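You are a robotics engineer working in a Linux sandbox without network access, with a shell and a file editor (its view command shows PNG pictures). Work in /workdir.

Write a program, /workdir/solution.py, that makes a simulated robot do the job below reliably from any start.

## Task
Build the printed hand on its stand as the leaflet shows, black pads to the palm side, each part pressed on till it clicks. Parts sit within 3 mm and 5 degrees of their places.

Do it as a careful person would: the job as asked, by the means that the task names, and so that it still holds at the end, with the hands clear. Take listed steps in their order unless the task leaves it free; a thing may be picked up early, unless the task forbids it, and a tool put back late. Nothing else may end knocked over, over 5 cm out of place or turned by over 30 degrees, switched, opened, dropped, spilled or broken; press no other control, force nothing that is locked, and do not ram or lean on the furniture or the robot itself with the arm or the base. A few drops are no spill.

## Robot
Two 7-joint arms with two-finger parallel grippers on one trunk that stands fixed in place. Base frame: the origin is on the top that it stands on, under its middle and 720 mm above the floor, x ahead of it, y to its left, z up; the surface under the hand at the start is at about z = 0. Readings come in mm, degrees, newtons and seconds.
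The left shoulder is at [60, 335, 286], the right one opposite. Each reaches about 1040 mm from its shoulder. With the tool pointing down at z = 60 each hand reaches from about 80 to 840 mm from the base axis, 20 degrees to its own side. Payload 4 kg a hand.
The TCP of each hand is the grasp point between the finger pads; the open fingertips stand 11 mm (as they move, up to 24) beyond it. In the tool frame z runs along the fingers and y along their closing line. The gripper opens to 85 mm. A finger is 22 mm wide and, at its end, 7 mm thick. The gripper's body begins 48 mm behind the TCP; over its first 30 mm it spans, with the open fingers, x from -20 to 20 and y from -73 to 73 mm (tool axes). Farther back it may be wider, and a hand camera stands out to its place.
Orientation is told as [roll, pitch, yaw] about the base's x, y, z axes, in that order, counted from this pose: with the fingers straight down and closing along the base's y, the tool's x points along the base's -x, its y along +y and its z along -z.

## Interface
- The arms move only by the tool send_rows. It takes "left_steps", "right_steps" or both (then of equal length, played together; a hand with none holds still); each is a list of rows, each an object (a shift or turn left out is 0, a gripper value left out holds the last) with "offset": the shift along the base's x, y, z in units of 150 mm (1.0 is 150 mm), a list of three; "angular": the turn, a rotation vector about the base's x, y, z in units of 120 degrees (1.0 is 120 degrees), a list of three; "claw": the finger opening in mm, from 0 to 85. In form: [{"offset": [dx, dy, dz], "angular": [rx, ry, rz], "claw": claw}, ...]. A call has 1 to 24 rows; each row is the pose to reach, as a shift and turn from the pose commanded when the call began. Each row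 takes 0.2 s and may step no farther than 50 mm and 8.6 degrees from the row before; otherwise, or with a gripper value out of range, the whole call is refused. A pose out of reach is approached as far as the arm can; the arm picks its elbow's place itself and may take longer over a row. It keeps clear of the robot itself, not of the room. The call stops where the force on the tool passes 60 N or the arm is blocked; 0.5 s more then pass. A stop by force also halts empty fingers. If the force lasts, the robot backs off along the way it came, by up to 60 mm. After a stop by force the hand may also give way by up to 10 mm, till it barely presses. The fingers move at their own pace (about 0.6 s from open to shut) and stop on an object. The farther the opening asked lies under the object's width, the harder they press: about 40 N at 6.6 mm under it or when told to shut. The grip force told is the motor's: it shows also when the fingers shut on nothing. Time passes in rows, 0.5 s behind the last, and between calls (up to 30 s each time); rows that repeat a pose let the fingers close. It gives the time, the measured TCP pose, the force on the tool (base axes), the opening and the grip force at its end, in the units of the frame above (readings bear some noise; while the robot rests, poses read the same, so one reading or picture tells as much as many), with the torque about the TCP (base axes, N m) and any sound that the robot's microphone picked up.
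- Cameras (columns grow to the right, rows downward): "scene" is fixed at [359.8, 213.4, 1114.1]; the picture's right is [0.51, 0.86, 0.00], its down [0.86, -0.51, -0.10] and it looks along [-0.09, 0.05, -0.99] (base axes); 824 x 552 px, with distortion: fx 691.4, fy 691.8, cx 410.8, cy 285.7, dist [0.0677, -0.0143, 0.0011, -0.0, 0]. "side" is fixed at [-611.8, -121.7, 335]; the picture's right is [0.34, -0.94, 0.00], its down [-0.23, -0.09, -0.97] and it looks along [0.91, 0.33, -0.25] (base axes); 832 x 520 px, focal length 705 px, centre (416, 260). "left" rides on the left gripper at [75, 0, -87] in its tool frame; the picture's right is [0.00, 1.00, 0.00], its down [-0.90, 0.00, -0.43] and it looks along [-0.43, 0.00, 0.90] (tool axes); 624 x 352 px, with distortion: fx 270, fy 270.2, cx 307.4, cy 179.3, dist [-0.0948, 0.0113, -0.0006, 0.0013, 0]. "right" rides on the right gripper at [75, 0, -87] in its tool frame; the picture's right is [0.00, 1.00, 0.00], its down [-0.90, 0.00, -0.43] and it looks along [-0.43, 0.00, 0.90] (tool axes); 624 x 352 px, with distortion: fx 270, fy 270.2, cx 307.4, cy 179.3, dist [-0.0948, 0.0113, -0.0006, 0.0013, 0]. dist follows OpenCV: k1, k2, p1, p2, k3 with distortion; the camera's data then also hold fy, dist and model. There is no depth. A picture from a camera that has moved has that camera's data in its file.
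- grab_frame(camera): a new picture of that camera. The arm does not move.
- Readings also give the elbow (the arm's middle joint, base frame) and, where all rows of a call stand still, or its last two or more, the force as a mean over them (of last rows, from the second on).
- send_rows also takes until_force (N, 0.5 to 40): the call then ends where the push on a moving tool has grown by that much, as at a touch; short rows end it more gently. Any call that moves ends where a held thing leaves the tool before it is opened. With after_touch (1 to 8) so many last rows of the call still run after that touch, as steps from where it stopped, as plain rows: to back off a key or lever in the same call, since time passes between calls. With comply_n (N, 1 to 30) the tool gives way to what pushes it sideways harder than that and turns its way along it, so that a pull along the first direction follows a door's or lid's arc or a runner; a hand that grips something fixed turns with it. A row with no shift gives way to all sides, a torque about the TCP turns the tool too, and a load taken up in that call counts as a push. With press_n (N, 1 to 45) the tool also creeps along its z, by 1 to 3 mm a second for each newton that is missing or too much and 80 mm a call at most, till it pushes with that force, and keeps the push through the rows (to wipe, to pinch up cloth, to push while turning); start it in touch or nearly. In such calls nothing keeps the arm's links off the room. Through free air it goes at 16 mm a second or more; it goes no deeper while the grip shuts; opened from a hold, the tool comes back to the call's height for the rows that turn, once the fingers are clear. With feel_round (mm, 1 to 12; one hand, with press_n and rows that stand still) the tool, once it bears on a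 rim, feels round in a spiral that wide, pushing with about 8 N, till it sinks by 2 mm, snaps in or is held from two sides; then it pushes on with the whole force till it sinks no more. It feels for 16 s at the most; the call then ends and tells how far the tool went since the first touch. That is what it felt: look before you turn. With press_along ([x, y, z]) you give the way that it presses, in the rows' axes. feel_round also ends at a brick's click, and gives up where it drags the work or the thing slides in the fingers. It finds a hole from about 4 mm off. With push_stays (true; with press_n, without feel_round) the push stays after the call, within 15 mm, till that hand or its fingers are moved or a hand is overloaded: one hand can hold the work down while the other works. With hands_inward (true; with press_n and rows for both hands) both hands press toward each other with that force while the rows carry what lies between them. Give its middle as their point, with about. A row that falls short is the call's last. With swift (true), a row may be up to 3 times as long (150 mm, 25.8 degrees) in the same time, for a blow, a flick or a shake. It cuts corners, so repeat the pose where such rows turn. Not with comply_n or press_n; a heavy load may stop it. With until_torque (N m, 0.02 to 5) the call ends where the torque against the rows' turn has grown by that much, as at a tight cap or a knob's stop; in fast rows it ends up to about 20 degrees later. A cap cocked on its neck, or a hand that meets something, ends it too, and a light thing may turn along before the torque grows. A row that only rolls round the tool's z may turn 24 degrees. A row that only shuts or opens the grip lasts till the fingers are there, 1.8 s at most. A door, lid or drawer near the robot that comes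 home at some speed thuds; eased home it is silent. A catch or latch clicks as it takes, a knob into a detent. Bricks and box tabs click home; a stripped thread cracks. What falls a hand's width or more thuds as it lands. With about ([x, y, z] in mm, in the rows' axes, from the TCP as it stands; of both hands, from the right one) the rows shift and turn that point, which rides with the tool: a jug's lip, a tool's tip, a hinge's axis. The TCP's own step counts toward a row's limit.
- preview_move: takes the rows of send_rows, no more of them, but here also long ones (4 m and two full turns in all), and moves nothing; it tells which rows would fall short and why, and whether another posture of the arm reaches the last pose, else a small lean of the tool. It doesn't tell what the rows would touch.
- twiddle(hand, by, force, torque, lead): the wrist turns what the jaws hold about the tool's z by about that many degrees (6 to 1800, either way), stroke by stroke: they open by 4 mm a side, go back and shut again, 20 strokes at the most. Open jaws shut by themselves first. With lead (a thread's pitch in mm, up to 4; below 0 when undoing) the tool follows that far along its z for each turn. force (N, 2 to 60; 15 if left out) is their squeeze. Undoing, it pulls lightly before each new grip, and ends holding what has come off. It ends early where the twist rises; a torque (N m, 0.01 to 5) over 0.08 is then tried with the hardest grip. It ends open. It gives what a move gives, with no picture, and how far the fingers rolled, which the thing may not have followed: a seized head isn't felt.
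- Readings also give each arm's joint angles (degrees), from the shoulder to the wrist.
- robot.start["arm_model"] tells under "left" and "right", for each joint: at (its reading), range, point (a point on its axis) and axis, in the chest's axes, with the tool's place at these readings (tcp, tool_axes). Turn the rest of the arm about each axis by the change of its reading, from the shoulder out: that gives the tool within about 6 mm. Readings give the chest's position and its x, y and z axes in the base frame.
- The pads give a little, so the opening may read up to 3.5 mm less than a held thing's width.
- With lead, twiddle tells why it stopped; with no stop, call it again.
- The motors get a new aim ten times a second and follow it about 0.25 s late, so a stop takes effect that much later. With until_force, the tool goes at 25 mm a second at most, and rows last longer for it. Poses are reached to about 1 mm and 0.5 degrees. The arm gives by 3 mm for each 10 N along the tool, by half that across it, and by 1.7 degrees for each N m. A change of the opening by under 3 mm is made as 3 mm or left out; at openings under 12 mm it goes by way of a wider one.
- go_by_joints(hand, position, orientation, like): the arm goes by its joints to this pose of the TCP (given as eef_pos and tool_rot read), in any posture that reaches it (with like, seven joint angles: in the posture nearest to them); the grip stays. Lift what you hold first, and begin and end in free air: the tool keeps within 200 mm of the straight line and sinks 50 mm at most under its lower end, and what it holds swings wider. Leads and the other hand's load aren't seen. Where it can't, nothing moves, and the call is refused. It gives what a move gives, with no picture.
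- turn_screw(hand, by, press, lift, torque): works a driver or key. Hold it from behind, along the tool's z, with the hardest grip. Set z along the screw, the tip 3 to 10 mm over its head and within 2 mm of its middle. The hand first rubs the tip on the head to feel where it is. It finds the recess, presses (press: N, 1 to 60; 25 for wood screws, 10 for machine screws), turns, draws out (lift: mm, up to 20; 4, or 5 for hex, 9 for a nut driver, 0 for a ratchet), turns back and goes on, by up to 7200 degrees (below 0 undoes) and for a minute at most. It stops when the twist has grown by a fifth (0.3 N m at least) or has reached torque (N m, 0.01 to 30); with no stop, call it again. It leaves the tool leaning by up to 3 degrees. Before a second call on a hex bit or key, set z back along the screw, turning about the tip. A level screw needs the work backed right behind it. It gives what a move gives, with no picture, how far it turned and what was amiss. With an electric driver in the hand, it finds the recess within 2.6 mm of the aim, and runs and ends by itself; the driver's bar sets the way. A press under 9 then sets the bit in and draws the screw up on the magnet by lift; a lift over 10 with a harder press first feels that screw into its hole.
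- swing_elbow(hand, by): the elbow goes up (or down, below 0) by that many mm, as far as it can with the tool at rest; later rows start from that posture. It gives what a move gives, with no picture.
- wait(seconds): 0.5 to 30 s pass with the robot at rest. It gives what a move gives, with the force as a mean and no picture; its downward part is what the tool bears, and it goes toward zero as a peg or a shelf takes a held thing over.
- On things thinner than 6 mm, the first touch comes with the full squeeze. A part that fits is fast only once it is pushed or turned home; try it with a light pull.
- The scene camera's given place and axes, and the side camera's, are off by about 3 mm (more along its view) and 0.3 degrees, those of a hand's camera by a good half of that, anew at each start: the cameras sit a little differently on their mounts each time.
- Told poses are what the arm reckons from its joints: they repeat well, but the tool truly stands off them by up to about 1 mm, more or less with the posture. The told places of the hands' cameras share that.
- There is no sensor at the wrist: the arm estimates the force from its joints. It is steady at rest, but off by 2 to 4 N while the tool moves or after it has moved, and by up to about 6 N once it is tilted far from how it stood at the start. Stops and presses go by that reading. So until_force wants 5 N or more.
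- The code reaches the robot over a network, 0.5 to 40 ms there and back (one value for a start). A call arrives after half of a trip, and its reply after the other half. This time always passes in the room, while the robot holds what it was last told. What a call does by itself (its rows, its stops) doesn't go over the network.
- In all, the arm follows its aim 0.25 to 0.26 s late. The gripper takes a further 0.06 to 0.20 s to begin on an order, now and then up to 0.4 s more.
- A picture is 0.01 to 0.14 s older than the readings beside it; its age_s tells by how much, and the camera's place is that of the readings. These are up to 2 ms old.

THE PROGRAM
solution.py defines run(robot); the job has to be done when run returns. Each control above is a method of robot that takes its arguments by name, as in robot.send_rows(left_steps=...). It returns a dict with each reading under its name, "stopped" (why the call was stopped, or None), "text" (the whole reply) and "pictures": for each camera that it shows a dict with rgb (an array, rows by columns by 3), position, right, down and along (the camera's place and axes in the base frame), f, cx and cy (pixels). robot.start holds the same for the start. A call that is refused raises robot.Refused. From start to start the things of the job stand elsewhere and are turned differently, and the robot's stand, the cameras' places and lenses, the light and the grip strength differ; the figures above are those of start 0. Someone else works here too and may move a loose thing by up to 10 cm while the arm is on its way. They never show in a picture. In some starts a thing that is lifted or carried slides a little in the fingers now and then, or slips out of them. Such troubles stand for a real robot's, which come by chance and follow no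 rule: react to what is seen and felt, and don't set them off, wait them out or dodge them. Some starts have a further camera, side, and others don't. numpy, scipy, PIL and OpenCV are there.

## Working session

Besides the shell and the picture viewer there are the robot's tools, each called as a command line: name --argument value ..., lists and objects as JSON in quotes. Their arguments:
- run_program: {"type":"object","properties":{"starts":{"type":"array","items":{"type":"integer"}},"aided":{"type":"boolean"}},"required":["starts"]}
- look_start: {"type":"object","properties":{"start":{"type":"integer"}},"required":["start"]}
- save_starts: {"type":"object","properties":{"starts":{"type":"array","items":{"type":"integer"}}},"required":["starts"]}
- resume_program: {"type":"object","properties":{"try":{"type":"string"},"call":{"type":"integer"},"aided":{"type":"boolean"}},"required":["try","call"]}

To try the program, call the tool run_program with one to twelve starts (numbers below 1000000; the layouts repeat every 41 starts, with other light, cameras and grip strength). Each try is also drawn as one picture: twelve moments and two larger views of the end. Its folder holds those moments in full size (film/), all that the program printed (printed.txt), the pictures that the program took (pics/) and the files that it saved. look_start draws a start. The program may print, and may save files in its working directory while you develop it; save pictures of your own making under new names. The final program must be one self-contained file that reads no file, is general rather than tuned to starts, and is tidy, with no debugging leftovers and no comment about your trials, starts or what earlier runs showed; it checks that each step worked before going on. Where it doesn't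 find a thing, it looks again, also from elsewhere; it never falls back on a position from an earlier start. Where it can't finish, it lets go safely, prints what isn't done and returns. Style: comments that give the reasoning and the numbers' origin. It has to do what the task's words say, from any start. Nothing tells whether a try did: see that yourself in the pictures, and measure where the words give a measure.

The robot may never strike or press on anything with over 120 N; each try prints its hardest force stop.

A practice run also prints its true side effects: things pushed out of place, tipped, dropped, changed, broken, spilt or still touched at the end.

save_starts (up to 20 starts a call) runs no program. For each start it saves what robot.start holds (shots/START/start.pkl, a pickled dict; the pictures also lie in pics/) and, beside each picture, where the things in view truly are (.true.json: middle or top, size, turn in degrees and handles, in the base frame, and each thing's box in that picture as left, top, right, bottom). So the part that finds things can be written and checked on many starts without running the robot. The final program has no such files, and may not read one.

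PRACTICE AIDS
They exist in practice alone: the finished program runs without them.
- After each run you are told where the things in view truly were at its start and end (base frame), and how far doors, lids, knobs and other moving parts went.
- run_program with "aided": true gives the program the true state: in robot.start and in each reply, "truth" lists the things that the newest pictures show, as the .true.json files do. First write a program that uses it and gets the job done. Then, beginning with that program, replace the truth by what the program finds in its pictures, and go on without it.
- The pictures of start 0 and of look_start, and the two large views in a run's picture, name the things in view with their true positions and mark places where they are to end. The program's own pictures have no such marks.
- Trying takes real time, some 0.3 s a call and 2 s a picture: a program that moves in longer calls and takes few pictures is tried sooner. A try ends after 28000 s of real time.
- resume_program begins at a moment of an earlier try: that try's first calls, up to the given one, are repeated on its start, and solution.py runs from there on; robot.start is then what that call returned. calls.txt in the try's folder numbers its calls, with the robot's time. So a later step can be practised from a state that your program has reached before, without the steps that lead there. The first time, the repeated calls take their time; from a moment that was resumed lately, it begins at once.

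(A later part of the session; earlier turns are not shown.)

```bash
cd /workdir && ls -la . src dev
```

```text
.:
total 48
drwxr-xr-x  9 agent agent 4096 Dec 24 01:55 .
drwxr-xr-x 22 root  root  4096 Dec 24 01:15 ..
drwxr-xr-x  2 agent agent 4096 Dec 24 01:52 dev
drwxr-xr-x  2 agent agent 4096 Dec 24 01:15 pics
drwxr-xr-x 17 agent agent 4096 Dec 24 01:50 runs
drwxr-xr-x 46 agent agent 4096 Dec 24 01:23 shots
-rw-r--r--  1 agent agent 5440 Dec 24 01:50 solution.py
drwxr-xr-x  2 agent agent 4096 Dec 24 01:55 src
drwxr-xr-x  3 agent agent 4096 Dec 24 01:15 start0
drwxr-xr-x  2 agent agent 4096 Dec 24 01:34 v

dev:
total 72
drwxr-xr-x 2 agent agent 4096 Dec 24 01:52 .
drwxr-xr-x 9 agent agent 4096 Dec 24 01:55 ..
-rw-r--r-- 1 agent agent 4538 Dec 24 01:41 base.py
-rw-r--r-- 1 agent agent 1170 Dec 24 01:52 cam.py
-rw-r--r-- 1 agent agent  581 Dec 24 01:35 dry.py
-rw-r--r-- 1 agent agent 1912 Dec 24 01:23 lay.py
-rw-r--r-- 1 agent agent  780 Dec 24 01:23 montage.py
-rw-r--r-- 1 agent agent 1198 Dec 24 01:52 stands.json
-rw-r--r-- 1 agent agent  438 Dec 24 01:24 t1.py
-rw-r--r-- 1 agent agent  542 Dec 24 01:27 t2.py
-rw-r--r-- 1 agent agent  753 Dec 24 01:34 t3.py
-rw-r--r-- 1 agent agent  650 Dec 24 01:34 t4.py
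-rw-r--r-- 1 agent agent 1429 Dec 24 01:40 t5.py
-rw-r--r-- 1 agent agent 1635 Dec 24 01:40 t6.py
-rw-r--r-- 1 agent agent 1429 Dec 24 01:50 t7.py
-rw-r--r-- 1 agent agent  946 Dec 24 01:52 t8.py
-rw-r--r-- 1 agent agent 2510 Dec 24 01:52 t9.py

src:
total 36
drwxr-xr-x 2 agent agent  4096 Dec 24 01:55 .
drwxr-xr-x 9 agent agent  4096 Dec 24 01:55 ..
-rw-r--r-- 1 agent agent 12601 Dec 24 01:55 a_model.py
-rw-r--r-- 1 agent agent  9833 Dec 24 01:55 b_arm.py
```

```bash
cd /workdir && cat src/a_model.py
```

```text
"""Builds the printed hand on its stand, in the leaflet's order.

The fixed camera finds the stand, the leaflet and most parts. The hand cameras
are calibrated on the stand and then tell the parts apart and find their pads.
Each part is gripped across its pad, measured in the fingers and pressed on
till it clicks. A part that can't be gripped that way where it is (too near the
robot, hemmed in, fallen over) is first stood on a free spot of the table.

Lengths are in mm, angles in degrees, forces in N; poses are 4 x 4 matrices.
"""
import itertools
from collections import namedtuple

import cv2
import numpy as np
from scipy.optimize import least_squares
from scipy.spatial.transform import Rotation


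class Setback(Exception):
    """A step didn't work; it is worth looking afresh and trying again."""


# ---------------------------------------------------------------------- poses

def shift(x=0.0, y=0.0, z=0.0):
    pose = np.eye(4)
    pose[:3, 3] = x, y, z
    return pose


def spin(vector):
    pose = np.eye(4)
    pose[:3, :3] = cv2.Rodrigues(np.radians(np.asarray(vector, float)))[0]
    return pose


def spin_of(pose):
    return Rotation.from_matrix(pose[..., :3, :3]).as_rotvec(degrees=True)


def flat(x=0.0, y=0.0, yaw=0.0):
    return shift(x, y) @ spin([0, 0, yaw])


def yaw_of(pose):
    return np.degrees(np.arctan2(pose[..., 1, 0], pose[..., 0, 0]))


def wrap(angle):
    return (angle + 180) % 360 - 180


def moved(pose, points):
    """Points (n, 3) carried by one pose or by a stack of poses."""
    return np.asarray(points) @ np.swapaxes(pose[..., :3, :3], -1, -2) + pose[..., None, :3, 3]


def between(start, goal, share):
    pose = spin(share * spin_of(goal @ inverse(start))) @ start
    pose[:3, 3] = start[:3, 3] + share * (goal[:3, 3] - start[:3, 3])
    return pose


def length(vectors):
    return np.linalg.norm(vectors, axis=-1)


def unit(vectors):
    return vectors / np.maximum(length(vectors), 1e-9)[..., None]


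inverse = np.linalg.inv
DOWN = np.diag([-1.0, 1.0, -1.0, 1.0])      # the tool at roll = pitch = yaw = 0


# ------------------------------------------------------------------ obstacles

Solid = namedtuple("Solid", "pose half skin")     # a box, grown all round by its skin


def box(pose, low, high, skin=0.0):
    low, high = np.array(low, float), np.array(high, float)
    return Solid(pose @ shift(*(low + high) / 2), (high - low) / 2, skin)


def rod(start, end, radius):
    along = np.array(end, float) - start
    pose = shift(*start)
    pose[:3, :3] = Rotation.align_vectors([unit(along)], [[0, 0, 1]])[0].as_matrix()
    return box(pose, (0, 0, 0), (0, 0, length(along)), radius)


def distance(points, solids):
    """How far each point is from the nearest solid; below zero inside one."""
    points = np.asarray(points, np.float32)
    columns = np.ascontiguousarray(points.reshape(-1, 3).T)
    nearest = np.full(columns.shape[1], 1e4, np.float32)
    for pose, half, skin in solids:
        pose = pose.astype(np.float32)
        out = np.abs(pose[:3, :3].T @ (columns - pose[:3, 3:])) - half.astype(np.float32)[:, None]
        gap = np.sqrt((np.maximum(out, 0) ** 2).sum(0)) + np.minimum(out.max(0), 0)
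        nearest = np.minimum(nearest, gap - np.float32(skin))
    return nearest.reshape(points.shape[:-1])


def trunk_solids(skin):
    """The mast between the arms: foot, cross plate, leaning tube and head (measured)."""
    base = np.eye(4)
    return [rod((0, 0, 0), (0, 0, 45), 50 + skin),
            box(base, (-115, -28, 85), (74, 28, 112), skin),
            rod((0, 0, 110), (-170, 0, 760), 20 + skin),
            box(base, (-260, -100, 740), (-80, 100, 920), skin)]


# The stand is screwed to the bench, so the furniture is told in its frame: x to
# the thumb's side, y away from the PALM SIDE label. All measured in pictures.
TABLE_LOW, TABLE_HIGH = np.array([-650, -330]), np.array([650, 470])
SEAT_HEIGHT = 26.0                  # top of the stand's black block
LEAFLET_SIZE = 420, 193, 265        # width, depth and height of the sloping board


def wall_solids(stand):
    """Pegboard wall, the spools hanging on it and the side wall, with 35 mm to spare."""
    return [box(stand, (-2000, 478, -100), (2000, 900, 2000), 35),
            box(stand, (-700, 390, 490), (560, 900, 900), 20),
            box(stand, (1010, -2000, -100), (1500, 2000, 2000), 35)]


def stand_solids(stand, skin):
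    return [box(stand, (-65, -45, 0), (65, 45, 8), skin),
            box(stand, (-30, -18, 0), (30, 18, SEAT_HEIGHT), skin),
            box(stand, (-11, -7, 0), (11, 7, 41), skin)]


def leaflet_solids(leaflet, skin):
    """The sloping board, and three steps that fill the room of its prop."""
    w, d, h = np.array(LEAFLET_SIZE) / 2
    board = leaflet @ shift(z=h) @ spin([np.degrees(np.arctan2(h, d)), 0, 0])
    return ([box(board, (-w, -np.hypot(d, h), -4), (w, np.hypot(d, h), 1), skin)]
            + [box(leaflet, (-w + 40, (2 * k - 1) * d, 0), (w - 40, d, 2 * k * h), skin)
               for k in (0.15, 0.4, 0.7)])


def gripper_balls(opening):
    """Balls (x, y, z, radius) in the tool frame that fill out the hand, as measured."""
    y = opening / 2
    # The fingers swing on 57 mm links, so their tips draw back as they open.
    tip = min(24.0, np.sqrt(57.2 ** 2 - (y - 4.9) ** 2) - 32)
    finger = [(x, y + 3.5, tip - 3.5, 3.8) for x in (-7.5, 0, 7.5)]
    finger += [(x, y + 6.5, tip - z, 6.5) for x in (-4.5, 4.5) for z in (12, 22, 32)]
    finger += [(x, y + 8, tip - 45, 8) for x in (-11, 11)]
    finger += [(0, y + 20, tip - 51, 14), (0, 42 + y / 2, tip - 68, 15), (0, 60, tip - 90, 16),
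               (0, 8 + y / 2, -48, 19), (0, 20, -72, 22), (63, 28, -152, 23)]
    middle = [(0, 0, -z, 40) for z in range(112, 290, 32)]
    middle += [(82, 0, -97, 23), (55, 0, -110, 13), (63, 0, -152, 23), (-43, 0, -100, 23)]
    return np.array(finger + [(x, -y, z, r) for x, y, z, r in finger] + middle, float)


# ---------------------------------------------------------------------- parts
# A part's frame lies in the mouth of its socket: z up, x to the thumb's side,
# the black pad towards -y. Sizes were measured in close pictures.

PEG = 10.0          # height of the small pegs
HALF = 9.5          # half the width of a link or fingertip
PAD_MIDDLE = 13.0   # the grip's middle, beyond the TCP: 11 mm short of the fingers' ends

# A convex piece of a thing's picture. Its rim is brighter inside (sign 1), darker (-1) or
# either (0), doesn't show within the pieces in `hidden`, and only shows from the side `facing`.
Piece = namedtuple("Piece", "corners sign hidden facing", defaults=((), None))
Grip = namedtuple("Grip", "tool width lean direct")     # `tool` is told in the part's frame


def ring(half_x, half_y, z):
    """A square with rounded corners (a superellipse of the fourth degree)."""
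    angle = np.radians(np.arange(0, 360, 15))
    radius = (np.cos(angle) ** 4 + np.sin(angle) ** 4) ** -0.25
    return np.c_[half_x * radius * np.cos(angle), half_y * radius * np.sin(angle), 0 * angle + z]


def corners(xs, ys, zs):
    return np.array(list(itertools.product(xs, ys, zs)), float)


def grip_at(x, z, yaw, lean):
    return shift(x, 0, z) @ spin([0, 0, yaw]) @ spin([0, lean, 0]) @ DOWN @ shift(z=-PAD_MIDDLE)


class Part:
    """A link or a fingertip, and what is known of it."""

    def __init__(self, name, colour, step, seat, height, pegged):
        self.name, self.colour, self.step = name, colour, step
        self.seat = seat                # where it belongs, in the stand's frame
        self.height = height
        self.top = height - PEG if pegged else height
        self.pose = None                # None while it isn't found
        self.sure = False               # whether its kind, place and pad side are settled
        self.built = False
        self.pieces = self.outline()
        self.grips = self.ways_to_grip()

    def outline(self):
        if self.top == self.height:
            dome = [ring(9.1 * np.cos(a), 9.1 * np.cos(a), self.top - 10 * (1 - np.sin(a)))
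                    for a in np.radians([0, 25, 50, 75])]
            return [Piece(np.vstack([ring(HALF, HALF, 0)] + dome), 1)]
        body = np.vstack([ring(HALF, HALF, 0), ring(9, 9, self.top - 1.3), ring(7.7, 7.7, self.top)])
        key = np.array([(-5.2, 3.7), (5.2, 3.7), (3.2, -3.7), (-3.2, -3.7)])
        peg = np.vstack([np.c_[key * size, np.full(4, self.top + z)]
                         for size, z in ((1, 0), (1, PEG - 2.5), (0.68, PEG))])
        return [Piece(body, 1, [peg]), Piece(peg, 1, [body])]

    def ways_to_grip(self):
        """Only an upright grip across the pad fits between the built fingers."""
        grips = []
        for yaw, lean in itertools.product((0, 180, 90, 270), (0, 15, -15, 30, -30, 45, -45, 58)):
            # The fingers' lowest corner stays 3 mm above the part's foot.
            lowest = 3 + 11 * (np.cos(np.radians(lean)) + abs(np.sin(np.radians(lean))))
            grips.append(Grip(grip_at(0, max(self.top - 9, lowest) if self.top < self.height
                                      else lowest, yaw, lean),
                              2 * HALF, lean, lean == 0 and yaw % 180 == 0))
        return grips

    def solids(self, skin):
        if not self.sure:       # any part of that colour, standing or lying
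            return [box(shift(*self.pose[:2, 3]), (-4, -4, 0), (4, 4, 44), 9 + skin)]
        solids = [box(self.pose, (-4.5, -4.5, 3), (4.5, 4.5, self.top - 4), 5 + skin)]
        if self.top < self.height:
            solids.append(box(self.pose, (-5.2, -3.7, self.top), (5.2, 3.7, self.height), skin))
        return solids

    def balls(self):
        return np.array([(0, 0, z, 11) for z in np.linspace(8, self.height - 10, 3)])

    def middle(self, pose=None):
        return moved(self.pose if pose is None else pose, [(0, 0, self.top / 2)])[0]


class Palm(Part):
    """The palm: a slab 26 mm thick on a narrow wrist, with a ledge for the thumb."""
    TOP, LEDGE = 84.0, 40.0

    def __init__(self):
        super().__init__("palm", "white", 2, shift(z=SEAT_HEIGHT), self.TOP + PEG, True)

    def outline(self):
        """Its upward faces are brighter than what is round them; its pads are black."""
        body = corners((-47, 48), (-14, 14), (self.LEDGE - 1, self.TOP))
        return [Piece(corners((-47, 47), (-13, 13), [self.TOP]), 1),
                Piece(corners((47, 75), (-13, 13), [self.LEDGE]), 1, [body]),
                Piece(corners((-38, 38), [-13.5], (60, 77)), -1, facing=(0, -1, 0))]

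    def ways_to_grip(self):
        """Pressing on wants a grip over the socket; corner grips only serve to fetch it."""
        ways = [(0, 0), (0, 15), (0, -15), (25, 0), (-25, 0)]
        ways += [(33 * side, lean * side) for side in (1, -1) for lean in (20, 40, 60)]
        return [Grip(grip_at(x, self.TOP - 13, yaw, lean if yaw == 0 else -lean), 26, lean, x == 0)
                for x, lean in ways for yaw in (0, 180)]

    def solids(self, skin):
        if not self.sure:
            return [box(self.pose, (-75, -13, 0), (75, 13, self.height), 8 + skin)]
        return ([box(self.pose, (-47, -13, 0), (47, 13, self.TOP), skin),
                 box(self.pose, (47, -13, 20), (75, 13, self.LEDGE), skin),
                 box(self.pose, (-41, -4, self.TOP), (41, 4, self.height), skin),
                 box(self.pose, (58, -4, self.LEDGE), (69, 4, self.LEDGE + PEG), skin)])

    def balls(self):
        return np.array([(x, 0, z, 18) for z, xs in ((14, (-14, 14)), (42, (-32, 0, 32)),
                                                     (36, [60]), (72, (-34, 0, 34))) for x in xs])


def parts_of_the_hand():
    """All parts with the leaflet's step numbers; its step 1 is the stand itself."""
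    parts = [Palm()]
    ledge = SEAT_HEIGHT + Palm.LEDGE
    parts.append(Part("thumb link", "red", 3, shift(63.7, 0, ledge), 44, True))
    parts.append(Part("thumb tip", "red", 4, shift(63.7, 0, ledge + parts[-1].top), 29, False))
    # Per finger: its peg along the palm; the heights of long link, short link and tip.
    for colour, x, heights in (("orange", 36, (48, 35, 25)), ("blue", 12, (52, 38, 26)),
                               ("green", -12, (49, 36, 25)), ("yellow", -36, (41, 31, 23))):
        z = SEAT_HEIGHT + Palm.TOP
        names = f"long {colour} link", f"short {colour} link", f"{colour} fingertip"
        for step, name, height in zip((5, 6, 7), names, heights):
            parts.append(Part(name, colour, step, shift(x, 0, z), height, step < 7))
            z += parts[-1].top
    return sorted(parts, key=lambda part: part.step)
```

```bash
cd /workdir && cat src/b_arm.py
```

```text
# ----------------------------------------------------------------------- arms

ROW_MM, ROW_DEGREES = 45.0, 8.2     # a little under what one row may step
JOINT_SPARE = np.array([8, 8, 8, 2.5, 8, 4, 8])     # the elbow's stop limits the near reach


class Arm:
    """One arm: its kinematics, and the calls that move it."""

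    def __init__(self, robot, side):
        self.robot, self.side = robot, side
        model = robot.start["arm_model"][side]
        chest = shift(*robot.start["chest position"])
        chest[:3, :3] = np.transpose(robot.start["chest axes"])
        self.zero, self.limits = np.array(model["at"]), np.array(model["range"])
        self.points = moved(chest, model["point"])
        self.axes = unit(np.array(model["axis"]) @ chest[:3, :3].T)
        tool = shift(*model["tcp"])
        tool[:3, :3] = Rotation.from_matrix(np.transpose(model["tool_axes"])).as_matrix()
        self.tool = chest @ tool
        self.base = self.points[0] * (1, 1, 0)
        self.mount = np.eye(4)      # how the hand camera truly sits on its told place
        self.stand = None           # the stand where this arm's own readings put it
        self.held, self.hold = None, None       # the part in the fingers; its pose in the tool
        self.sounds = []
        self.read(robot.start)
        self.aim = self.pose        # the pose last commanded, which rows count from

    def read(self, reply):
        self.pose = shift(*reply[self.side + "_eef_pos"])
        turned = Rotation.from_euler("xyz", reply[self.side + "_tool_rot"], degrees=True)
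        self.pose[:3, :3] = turned.as_matrix() @ DOWN[:3, :3]
        self.joints = np.array(reply[self.side + "_joint angles"], float)
        self.opening = reply[self.side + "_grip_width"]
        if reply.get("heard"):
            self.sounds.append(str(reply["heard"]))

    # Kinematics, each for a stack of postures or poses at once.

    def forward(self, joints):
        """Tool poses, and a point on each joint's axis and its direction."""
        frames = np.tile(np.eye(4), (len(joints), 1, 1))
        points, axes = [], []
        for angle, point, axis in zip(np.radians(joints - self.zero).T, self.points, self.axes):
            points.append(frames[:, :3, :3] @ point + frames[:, :3, 3])
            axes.append(frames[:, :3, :3] @ axis)
            step = np.tile(np.eye(4), (len(joints), 1, 1))
            step[:, :3, :3] = Rotation.from_rotvec(angle[:, None] * axis).as_matrix()
            step[:, :3, 3] = point - step[:, :3, :3] @ point
            frames = frames @ step
        return frames @ self.tool, np.stack(points, 1), np.stack(axes, 1)

    def follow(self, joints, goals, rounds=2):
        """The postures that rows lead to: the robot moves its joints as little as it can."""
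        for turn in range(rounds + 1):
            tools, points, axes = self.forward(joints)
            # 300 mm count as much as one radian.
            miss = np.c_[(goals - tools)[:, :3, 3] / 300,
                         np.radians(spin_of(goals[:, :3, :3] @ tools[:, :3, :3].transpose(0, 2, 1)))]
            if turn == rounds:
                break
            slopes = np.concatenate([np.cross(axes, tools[:, None, :3, 3] - points) / 300, axes], 2)
            normal = slopes.transpose(0, 2, 1) @ slopes + 1e-4 * np.eye(6)
            change = np.degrees(slopes @ np.linalg.solve(normal, miss[..., None]))[..., 0]
            joints = joints + change / np.maximum(1, np.abs(change).max(1, keepdims=True) / 20)
        inside = (joints > self.limits[:, 0] + JOINT_SPARE) & (joints < self.limits[:, 1] - JOINT_SPARE)
        # Under 18 degrees at the elbow the arm is all but stretched out.
        return joints, inside.all(1) & (length(miss) < 0.01) & (joints[:, 3] > 18)

    def polar(self, poses):
        """Poses as bearing, radius and height about the arm's base, wrist twist and lean (two)."""
        out = poses[:, :3, 3] - self.base
        bearing = np.degrees(np.arctan2(out[:, 1], out[:, 0]))
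        axes = Rotation.from_euler("z", -bearing[:, None], degrees=True).as_matrix() @ poses[:, :3, :3]
        lean = (unit(np.cross([0, 0, -1], axes[:, :, 2]))
                * np.arccos(np.clip(-axes[:, 2, 2], -1, 1))[:, None])
        twist = yaw_of(Rotation.from_rotvec(-lean).as_matrix() @ axes)
        return np.c_[bearing, length(out[:, :2]), out[:, 2], twist, np.degrees(lean[:, :2])]

    def unpolar(self, polar):
        about = Rotation.from_euler("z", polar[:, :1], degrees=True)
        lean = Rotation.from_rotvec(np.c_[polar[:, 4:], 0 * polar[:, 0]], degrees=True)
        twist = Rotation.from_euler("z", polar[:, 3:4] + 180, degrees=True)
        poses = np.tile(np.eye(4), (len(polar), 1, 1))
        poses[:, :3, :3] = (about * lean * twist).as_matrix() @ DOWN[:3, :3]
        poses[:, :3, 3] = self.base + about.apply(polar[:, [1, 1, 2]] * (1, 0, 1))
        return poses

    def posture(self, goals):
        """Elbow-up postures for these poses, and which of the poses are in reach."""
        polar = self.polar(goals)
        hand = self.axes[0, 2]      # the two arms count their joints as mirror images
        joints = np.tile([0.0, 25, 0, 95, 0, 60, 0], (len(goals), 1))
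        joints[:, 0], joints[:, 6] = hand * polar[:, 0], hand * polar[:, 3]
        first = self.polar(self.forward(joints)[0])
        first[:, [0, 3]] = polar[:, [0, 3]]
        for share in np.linspace(0, 1, 7):
            joints, good = self.follow(joints, self.unpolar(first + share * (polar - first)),
                                       4 if share == 1 else 1)
        return joints, good & (np.abs(polar[:, [0, 3]]) < 167).all(1)

    def link_balls(self, joints):
        """Balls along the upper arm (clear of its own shoulder) and the forearm."""
        points = self.forward(joints)[1]
        shoulder, elbow, wrist = points[:, 1], points[:, 3], points[:, 5]
        middles = [shoulder + k * (elbow - shoulder) for k in (0.45, 0.6, 0.8, 1)]
        middles += [elbow + k * (wrist - elbow) for k in (0.25, 0.5, 0.75, 1)]
        return np.stack(middles, 1), np.array([50, 50, 58, 74, 56, 46, 46, 56])

    def solids(self, skin, joints=None):
        """The moving links as obstacles, for the other arm or for a line of sight."""
        tools, points, _ = self.forward((self.joints if joints is None else joints)[None])
        tool, (shoulder, elbow, wrist) = tools[0], points[0, [1, 3, 5]]
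        return [rod(shoulder, elbow, 64 + skin), rod(elbow, wrist, 58 + skin),
                rod(wrist, moved(tool, [(0, 0, -110)])[0], 42 + skin),
                box(tool, (-20, -73, -100), (20, 73, 24), skin),
                box(tool, (-58, -48, -172), (100, 48, -80), skin)]

    def pillar(self, skin):
        """The fixed column, its connector box behind, and the shoulder on top."""
        return [rod(self.base, self.base + (0, 0, 250), 47 + skin),
                box(shift(*self.base), (-68, -35, 0), (0, 35, 108), skin),
                rod(self.base + (0, 0, 265), self.base + (0, 0, 286), 68 + skin)]

    # Moving.

    def line(self, goal, start=None, step=ROW_MM):
        start = self.aim if start is None else start
        rows = max(length((goal - start)[:3, 3]) / step,
                   length(spin_of(goal @ inverse(start))) / ROW_DEGREES, 1)
        return [between(start, goal, k) for k in np.linspace(0, 1, int(np.ceil(rows)) + 1)[1:]]

    def send(self, poses, opening=None, **options):
        """Runs through the poses, one a row. Tells why it ended early, if it did."""
        for first in range(0, len(poses), 24):
            rows = [{"offset": ((pose - self.aim)[:3, 3] / 150).tolist(),
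                     "angular": (spin_of(pose @ inverse(self.aim)) / 120).tolist()}
                    for pose in poses[first:first + 24]]
            if opening is not None:
                rows[0]["claw"] = float(opening)
            reply = self.robot.send_rows(**{self.side + "_steps": rows}, **options)
            self.read(reply)
            ended = reply["stopped"] or next((key for key in reply if "out of reach" in key), None)
            last = poses[first:first + 24][-1]
            if ended or "press_n" in options:
                self.aim = self.pose
                return ended
            # Each move ends some 0.4 mm off by chance. Leaning a little towards the readings
            # averages that out, and with it what was lost of the aim at the last stop.
            if last is not self.aim:
                self.aim = between(last, self.pose, 0.3)
        return None

    def move(self, poses, opening=None):
        ended = self.send(poses, opening)
        if ended:
            raise Setback(ended)

    def touch(self, goal, force):
        """Goes slowly towards the goal; tells whether it met something on the way."""
        ended = self.send(self.line(goal, step=5), until_force=force)
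        if ended and "as much as was asked" not in ended:
            raise Setback(ended)
        return bool(ended)

    def press(self, force, seconds, **options):
        """Pushes straight down, whichever way the tool leans."""
        return self.send([self.aim] * round(seconds * 5), press_n=force, press_along=[0, 0, -1],
                         **options)

    def fingers(self, opening):
        self.send([self.aim], opening)

    def repose(self, joints):
        """Takes up another posture with the tool at the same pose."""
        turned = Rotation.from_matrix((self.aim @ DOWN)[:3, :3]).as_euler("xyz", degrees=True)
        try:
            self.read(self.robot.go_by_joints(hand=self.side, position=self.aim[:3, 3].tolist(),
                                              orientation=turned.tolist(), like=joints.tolist()))
        except self.robot.Refused:
            self.read(self.robot.swing_elbow(hand=self.side, by=300))
        self.aim = self.pose
```

```bash
cd /workdir && cat dev/cam.py dev/lay.py dev/t9.py dev/base.py dev/montage.py; cat solution.py
```

```text
import numpy as np, cv2
def project(c,P):
    P=np.asarray(P,float)-np.array(c['position'])
    z=P@np.array(c['along']); x=P@np.array(c['right'])/z; y=P@np.array(c['down'])/z
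    k1,k2,p1,p2,k3=c.get('dist',np.zeros(5))
    r=x*x+y*y; g=1+r*(k1+r*(k2+r*k3))
    return np.stack([c['f']*(x*g+2*p1*x*y+p2*(r+2*x*x))+c['cx'], c.get('fy',c['f'])*(y*g+p1*(r+2*y*y)+2*p2*x*y)+c['cy']],-1)
def rect(c,o,u,v,w,h,res):
    a,b=np.meshgrid((np.arange(int(w/res))+.5)*res-w/2,(np.arange(int(h/res))+.5)*res-h/2)
    P=np.array(o)+a[...,None]*np.array(u)+b[...,None]*np.array(v)
    m=project(c,P).astype(np.float32)
    return cv2.remap(np.ascontiguousarray(c['rgb'][...,::-1]),m[...,0],m[...,1],cv2.INTER_CUBIC)
def ray(c,uv):
    K=np.array([[c['f'],0,c['cx']],[0,c.get('fy',c['f']),c['cy']],[0,0,1]])
    x,y=cv2.undistortPoints(np.array([[uv]],float),K,np.array(c.get('dist',np.zeros(5)),float))[0,0]
    d=np.array(c['along'])+x*np.array(c['right'])+y*np.array(c['down']); return np.array(c['position']),d/np.linalg.norm(d)
def meet(rays):
    A=sum(np.eye(3)-np.outer(d,d) for o,d in rays); b=sum((np.eye(3)-np.outer(d,d))@o for o,d in rays)
    return np.linalg.solve(A,b)
import json,glob,pickle,numpy as np,cv2,sys
sys.path.insert(0,'dev')
from montage import montage
def truth(s):
    T={}
    for f in glob.glob(f'shots/{s}/pics/*.true.json'):
        for t in json.load(open(f))['things']: T[t['name']]=t
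    return T
if __name__=='__main__':
    ims=[]
    col={'yellow':(0,220,255),'green':(0,180,0),'blue':(255,80,0),'orange':(0,120,255),'red':(0,0,255),'white':(255,255,255),'leaflet':(200,200,150)}
    names={}
    for s in list(range(43))+[82]:
        T=truth(s); st=pickle.load(open(f'shots/{s}/start.pkl','rb'))
        im=np.full((330,420,3),60,np.uint8)
        P=lambda x,y:(int(210-y*0.28),int(250-x*0.28))
        for c in [(0,0),(60,330),(60,-330)]: cv2.circle(im,P(*c),13,(200,200,200),1)
        for n,t in T.items():
            names.setdefault(n,set()).add(tuple(t['size'])+(t['tilt'],))
            c=[v for k,v in col.items() if k in n]; c=c[0] if c else (255,0,255)
            a=np.radians(t['yaw']); R=np.array([[np.cos(a),-np.sin(a)],[np.sin(a),np.cos(a)]])
            pts=[P(*(np.array(t['centre'][:2])+R@(np.array(t['size'][:2])/2*np.array(q)))) for q in [(1,1),(1,-1),(-1,-1),(-1,1)]]
            cv2.fillPoly(im,[np.array(pts)],c)
        for h in ('left','right'): cv2.drawMarker(im,P(*st[h+'_eef_pos'][:2]),(255,0,255),0,8)
        cv2.rectangle(im,(0,0),(419,329),(0,0,0))
        ims.append(im)
        L=T.get('leaflet',{})
        print(s,len(T),list(st['pictures']),[st['pictures'][c]['rgb'].shape[:2] for c in ('scene','left')],round(st['pictures']['left']['f']),round(st['pictures']['right']['f']),round(st['pictures']['scene']['f']),np.round(st['pictures']['scene']['position']),L.get('centre'),L.get('yaw'),st['left_eef_pos'][2],st['right_eef_pos'][2])
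    for n,v in names.items(): print(n,v)
    cv2.imwrite('v/lay1.png',montage(ims[:20],5,0.9,list(range(20))))
    cv2.imwrite('v/lay2.png',montage(ims[20:],5,0.9,list(range(20,44))))
import sys; sys.path.insert(0,'dev')
from lay import *; from cam import *; from base import *
log=pickle.load(open('runs/013_start6/log.pkl','rb'))
W=[r['pictures'][cam] for tag,cam,r,l in log if tag=='wall']
R=lambda k,x,y: ray(W[k],(623-x/.854,351-y/.854))
print('board',meet([R(0,469,287),R(1,323,293),R(2,277,279)]),'tape',meet([R(0,426,98),R(1,257,93),R(2,243,90)]))
o,d=R(1,436,150); print('corner',[o+d*(x-o[0])/d[0] for x in (760,800)])
for uv in [(74,62),(74,108)]:
    o,d=R(0,*uv); print('spool',[o+d*(x-o[0])/d[0] for x in (660,700)])
def find_stand(c):
    res=2.; im=rect(c,[300,0,10],[1,0,0],[0,1,0],700,1300,res).astype(np.float32).max(2)
    g=np.log(im+15); best=[]
    u,v=np.meshgrid((np.arange(81)-40)*res,(np.arange(81)-40)*res)
    for a in range(0,180,4):
        x=u*np.cos(np.radians(a))+v*np.sin(np.radians(a)); y=-u*np.sin(np.radians(a))+v*np.cos(np.radians(a))
        T=.5*((abs(x)<65)&(abs(y)<45))-1.7*((abs(x)<30)&(abs(y)<19))
        m=cv2.matchTemplate(g,cv2.GaussianBlur(T.astype(np.float32),(0,0),1),cv2.TM_CCOEFF_NORMED)
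        j,i=np.unravel_index(m.argmax(),m.shape); best.append((m[j,i],300-350+(i+40.5)*res,-650+(j+40.5)*res,a-180))
    return max(best)
out={}
for s in range(41):
    st=pickle.load(open(f'shots/{s}/start.pkl','rb')); b=find_stand(st['pictures']['scene']); L=truth(s)['leaflet']
    out[s]=[float(x) for x in b[1:]]
    print(s,np.round(b,2),np.round(rz(-b[3])@(np.array(L['centre'])-[b[1],b[2],0]))[:2],L['yaw']-b[3],end=' | ' if s%2==0 else '\n')
json.dump(out,open('dev/stands.json','w'))
def grid(im,w,h,res,step,z0):
    for a in range(-400,1000,step):
        x=int((a+w/2)/res); cv2.putText(im,str(a),(x-8,20),0,.3,(0,0,255))
        for b in range(-400,1000,step):
            y=int((h/2-(b-z0))/res); cv2.circle(im,(x,y),1,(255,0,255),-1)
        y=int((h/2-(a-z0))/res); cv2.putText(im,str(a),(2,y+4),0,.35,(0,0,255))
    return im
P=lambda s,c:pickle.load(open(f'shots/{s}/start.pkl','rb'))['pictures'][c]
print(P(6,'side')['position'],P(3,'scene')['position'],P(19,'scene')['position'])
print('head',meet([ray(P(3,'scene'),(355,440)),ray(P(2,'scene'),(40,490))]))
ims=[grid(rect(W[5],[0,0,500],[1,0,0],[0,0,-1],800,1000,2),800,1000,2,100,500),
 grid(rect(P(6,'side'),[0,0,150],[1,0,0],[0,0,-1],300,375,.75),300,375,.75,50,150),
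 grid(rect(P(5,'scene'),[0,0,100],[1,0,0],[0,-1,0],300,375,.75),300,375,.75,50,0),
 grid(rect(P(6,'side'),[60,330,150],[1,0,0],[0,0,-1],300,375,.75),300,375,.75,50,150)]
cv2.imwrite('v/m.png',montage(ims,4,1))
import pickle, time
import numpy as np, cv2
from scipy.spatial.transform import Rotation as Rot
np.set_printoptions(suppress=True,precision=2,linewidth=170)
R0=np.diag([-1.,1,-1])
def rz(d): return Rot.from_euler('z',d,degrees=True).as_matrix()
def ry(d): return Rot.from_euler('y',d,degrees=True).as_matrix()
def rx(d): return Rot.from_euler('x',d,degrees=True).as_matrix()
def wrap(a): return (a+180)%360-180
class Kin:
    def __init__(s,start,h):
        m=start['arm_model'][h]; c=np.array(start['chest position'])
        s.at=np.array(m['at']); s.lim=np.array(m['range']); s.pt=np.array(m['point'])+c; s.ax=np.array(m['axis']); s.ax/=np.linalg.norm(s.ax,axis=1)[:,None]
        s.tcp=np.array(m['tcp'])+c; s.R=Rot.from_matrix(np.array(m['tool_axes']).T).as_matrix()
        s.sg=s.ax[0][2]
    def fk(s,q):
        R=np.eye(3); t=np.zeros(3); P=[];A=[]
        for i in range(7):
            P.append(R@s.pt[i]+t); A.append(R@s.ax[i])
            Q=cv2.Rodrigues(s.ax[i]*np.radians(q[i]-s.at[i]))[0]
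            t=t+R@(s.pt[i]-Q@s.pt[i]); R=R@Q
        return R@s.tcp+t,R@s.R,np.array(P),np.array(A)
    def ik(s,p,R,q3=0):
        for q6 in (70,-70):
            q,ok=s.ik1(p,R,q3,q6)
            if ok: break
        return q,ok
    def ik1(s,p,R,q3,q6):
        w=p-R[:,2]*310-s.pt[0]
        q=np.array([s.sg*np.degrees(np.arctan2(w[1],w[0])),20,q3,90,0,q6,0.])
        _,Q,_,_=s.fk(q)
        best=min(range(-180,180,30),key=lambda a:np.linalg.norm(s.fk(np.r_[q[:6],a])[1]-R)); q[6]=best
        for it in range(60):
            t,Q,P,A=s.fk(q)
            e=np.r_[(p-t)/300,cv2.Rodrigues(R@Q.T)[0].ravel()]
            if np.linalg.norm(e)<1e-4: break
            J=np.r_[np.cross(A,t-P).T/300,A.T]; J[:,2]=0
            d=J.T@np.linalg.solve(J@J.T+1e-3*np.eye(6),e)
            q+=np.degrees(d)*min(1,.4/np.abs(d).max())
        q=wrap(q)
        return q,bool(np.linalg.norm(e)<1e-3 and np.all(q>s.lim[:,0]) and np.all(q<s.lim[:,1]))
class Bot:
    def __init__(s,robot):
        s.r=robot; s.last=robot.start; s.log=[]
        s.kin={h:Kin(robot.start,h) for h in('left','right')} if 'arm_model' in robot.start else None
    def pose(s,h):
        return np.array(s.last[h+'_eef_pos'],float), Rot.from_euler('xyz',s.last[h+'_tool_rot'],degrees=True).as_matrix()@R0
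    def tell(s,h,p,R,tag=''):
        q,Q=s.pose(h)
        extra={k:v for k,v in s.last.items() if not k.startswith(('left_','right_','chest','text','clock','truth','pictures','stopped in','left joints','right joints')) and v is not None}
        print(tag,h[0],s.last['clock'],'err',np.round(q-p,1),np.round(Rot.from_matrix(Q@R.T).as_rotvec(degrees=True),1),'F',s.last[h+'_wrist_force'],'w',s.last[h+'_grip_width'],s.last[h+'_grip_force'],'q',np.round(s.last[h+'_joint angles']),extra or '')
    def joints(s,h,p,R,q3=0):
        q,ok=s.kin[h].ik(np.array(p,float),R,q3)
        try:
            s.last=s.r.go_by_joints(hand=h,position=[float(x) for x in p],orientation=[float(x) for x in Rot.from_matrix(R@R0).as_euler('xyz',degrees=True)],like=[float(x) for x in q])
        except s.r.Refused as e:
            print('REFUSED',e,q,ok); s.save(); raise
        s.tell(h,p,R,f'J {np.round(q)} {ok}'); return True
    def move(s,h,p=None,R=None,claw=None,step=40,astep=7,hold=0,**kw):
        p0,Rs=s.pose(h)
        p=p0 if p is None else np.array(p,float)
        if R is None: R=Rs
        rv=Rot.from_matrix(R@Rs.T).as_rotvec(degrees=True)
        n=int(max(1,np.ceil(np.linalg.norm(p-p0)/step),np.ceil(np.linalg.norm(rv)/astep)))
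        k=0
        while k<n:
            m=min(24-hold,n-k)
            rows=[dict(offset=list((p-p0)*(i+1)/n/150),angular=list(rv*(i+1)/n/120)) for i in range(m)]
            rows+= [dict(rows[-1]) for _ in range(hold)]
            if claw is not None:
                for r in rows: r['claw']=claw
            s.last=s.r.send_rows(**{h+'_steps':rows},**kw); k+=m
            if s.last['stopped']:
                assert kw, s.last['stopped']
                break
        s.tell(h,p,R,'M')
        return s.last
    def snap(s,cam,tag):
        r=s.r.grab_frame(camera=cam)
        s.log.append((tag,cam,r,{k:v for k,v in s.last.items() if k not in('pictures','text')}))
        return r
    def save(s):
        pickle.dump(s.log,open('log.pkl','wb'))
def campose(target,dist,az,el):
    """tool pose so that the hand camera looks at target, heading az, elevation el down"""
    R=rz(az)@ry(-(64.6-el))@R0
    along=R@np.array([-.429,0,.903])
    c=np.array(target)-dist*along
    return c-R@np.array([75,0,-87]),R
import sys, cv2, numpy as np
def montage(ims, cols, scale=1.0, labels=None, interp=None):
    ims=[cv2.resize(i,None,fx=scale,fy=scale,interpolation=interp or (cv2.INTER_AREA if scale<1 else cv2.INTER_CUBIC)) for i in ims]
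    h=max(i.shape[0] for i in ims); w=max(i.shape[1] for i in ims)
    rows=(len(ims)+cols-1)//cols
    out=np.zeros((rows*h,cols*w,3),np.uint8)
    for k,i in enumerate(ims):
        y,x=(k//cols)*h,(k%cols)*w
        out[y:y+i.shape[0],x:x+i.shape[1]]=i
        if labels: cv2.putText(out,str(labels[k]),(x+3,y+13),0,0.42,(0,255,255),1)
    return out
if __name__=='__main__':
    out,cols,scale=sys.argv[1],int(sys.argv[2]),float(sys.argv[3])
    fs=sys.argv[4:]
    cv2.imwrite(out,montage([cv2.imread(f) for f in fs],cols,scale,[f[-28:] for f in fs]))
import pickle, time
import numpy as np, cv2
from scipy.spatial.transform import Rotation as Rot
np.set_printoptions(suppress=True,precision=2,linewidth=170)
R0=np.diag([-1.,1,-1])
def rz(d): return Rot.from_euler('z',d,degrees=True).as_matrix()
def ry(d): return Rot.from_euler('y',d,degrees=True).as_matrix()
def rx(d): return Rot.from_euler('x',d,degrees=True).as_matrix()
def wrap(a): return (a+180)%360-180
class Kin:
    def __init__(s,start,h):
        m=start['arm_model'][h]; c=np.array(start['chest position'])
        s.at=np.array(m['at']); s.lim=np.array(m['range']); s.pt=np.array(m['point'])+c; s.ax=np.array(m['axis']); s.ax/=np.linalg.norm(s.ax,axis=1)[:,None]
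        s.tcp=np.array(m['tcp'])+c; s.R=Rot.from_matrix(np.array(m['tool_axes']).T).as_matrix()
        s.sg=s.ax[0][2]
    def fk(s,q):
        R=np.eye(3); t=np.zeros(3); P=[];A=[]
        for i in range(7):
            P.append(R@s.pt[i]+t); A.append(R@s.ax[i])
            Q=cv2.Rodrigues(s.ax[i]*np.radians(q[i]-s.at[i]))[0]
            t=t+R@(s.pt[i]-Q@s.pt[i]); R=R@Q
        return R@s.tcp+t,R@s.R,np.array(P),np.array(A)
    def ik(s,p,R,q3=0):
        for q6 in (70,-70):
            q,ok=s.ik1(p,R,q3,q6)
            if ok: break
        return q,ok
    def ik1(s,p,R,q3,q6):
        w=p-R[:,2]*310-s.pt[0]
        q=np.array([s.sg*np.degrees(np.arctan2(w[1],w[0])),20,q3,90,0,q6,0.])
        _,Q,_,_=s.fk(q)
        best=min(range(-180,180,30),key=lambda a:np.linalg.norm(s.fk(np.r_[q[:6],a])[1]-R)); q[6]=best
        for it in range(60):
            t,Q,P,A=s.fk(q)
            e=np.r_[(p-t)/300,cv2.Rodrigues(R@Q.T)[0].ravel()]
            if np.linalg.norm(e)<1e-4: break
            J=np.r_[np.cross(A,t-P).T/300,A.T]; J[:,2]=0
            d=J.T@np.linalg.solve(J@J.T+1e-3*np.eye(6),e)
            q+=np.degrees(d)*min(1,.4/np.abs(d).max())
        q=wrap(q)
        return q,bool(np.linalg.norm(e)<1e-3 and np.all(q>s.lim[:,0]) and np.all(q<s.lim[:,1]))
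class Bot:
    def __init__(s,robot):
        s.r=robot; s.last=robot.start; s.log=[]
        s.kin={h:Kin(robot.start,h) for h in('left','right')} if 'arm_model' in robot.start else None
    def pose(s,h):
        return np.array(s.last[h+'_eef_pos'],float), Rot.from_euler('xyz',s.last[h+'_tool_rot'],degrees=True).as_matrix()@R0
    def tell(s,h,p,R,tag=''):
        q,Q=s.pose(h)
        extra={k:v for k,v in s.last.items() if not k.startswith(('left_','right_','chest','text','clock','truth','pictures','stopped in','left joints','right joints')) and v is not None}
        print(tag,h[0],s.last['clock'],'err',np.round(q-p,1),np.round(Rot.from_matrix(Q@R.T).as_rotvec(degrees=True),1),'F',s.last[h+'_wrist_force'],'w',s.last[h+'_grip_width'],s.last[h+'_grip_force'],'q',np.round(s.last[h+'_joint angles']),extra or '')
    def joints(s,h,p,R,q3=0):
        q,ok=s.kin[h].ik(np.array(p,float),R,q3)
        try:
            s.last=s.r.go_by_joints(hand=h,position=[float(x) for x in p],orientation=[float(x) for x in Rot.from_matrix(R@R0).as_euler('xyz',degrees=True)],like=[float(x) for x in q])
        except s.r.Refused as e:
            print('REFUSED',e,q,ok); s.save(); raise
        s.tell(h,p,R,f'J {np.round(q)} {ok}'); return True
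    def move(s,h,p=None,R=None,claw=None,step=40,astep=7,hold=0,**kw):
        p0,Rs=s.pose(h)
        p=p0 if p is None else np.array(p,float)
        if R is None: R=Rs
        rv=Rot.from_matrix(R@Rs.T).as_rotvec(degrees=True)
        n=int(max(1,np.ceil(np.linalg.norm(p-p0)/step),np.ceil(np.linalg.norm(rv)/astep)))
        k=0
        while k<n:
            m=min(24-hold,n-k)
            rows=[dict(offset=list((p-p0)*(i+1)/n/150),angular=list(rv*(i+1)/n/120)) for i in range(m)]
            rows+= [dict(rows[-1]) for _ in range(hold)]
            if claw is not None:
                for r in rows: r['claw']=claw
            s.last=s.r.send_rows(**{h+'_steps':rows},**kw); k+=m
            if s.last['stopped']:
                assert kw, s.last['stopped']
                break
        s.tell(h,p,R,'M')
        return s.last
    def snap(s,cam,tag):
        r=s.r.grab_frame(camera=cam)
        s.log.append((tag,cam,r,{k:v for k,v in s.last.items() if k not in('pictures','text')}))
        return r
    def save(s):
        pickle.dump(s.log,open('log.pkl','wb'))
def campose(target,dist,az,el):
    """tool pose so that the hand camera looks at target, heading az, elevation el down"""
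    R=rz(az)@ry(-(64.6-el))@R0
    along=R@np.array([-.429,0,.903])
    c=np.array(target)-dist*along
    return c-R@np.array([75,0,-87]),R
import sys
def run(robot):
    sys.stdout=open('out.txt','w',buffering=1)
    b=Bot(robot)
    h='left'
    H=np.array([300,470,290.])
    b.move('right',[300,-150,360])
    b.joints(h,H-[0,0,130],rz(170)@R0); b.move(h,claw=36)
    b.joints('right',*campose(H,260,80,0))
    for y in (170,80):
        for z in (150,90):
            b.move(h,H-[0,0,z],rz(y)@R0); b.snap('right','g')
    b.move(h,claw=0); b.snap('right','g'); b.move(h,claw=85); b.snap('right','g')
    b.move(h,[200,600,300],rz(200)@R0)
    for t,d,az,el in [([650,-100,450],420,0,0),([650,-450,450],420,-10,0),([650,-450,450],420,-50,0),([200,-800,400],300,-90,20),([400,-800,500],300,-90,20),([-100,0,450],400,130,0)]:
        try: b.joints('right',*campose(t,d,az,el)); b.snap('right','wall')
        except Exception: pass
    for by in (-100,300): b.last=robot.swing_elbow(hand=h,by=by); b.tell(h,*b.pose(h),'swing')
    b.save()
```

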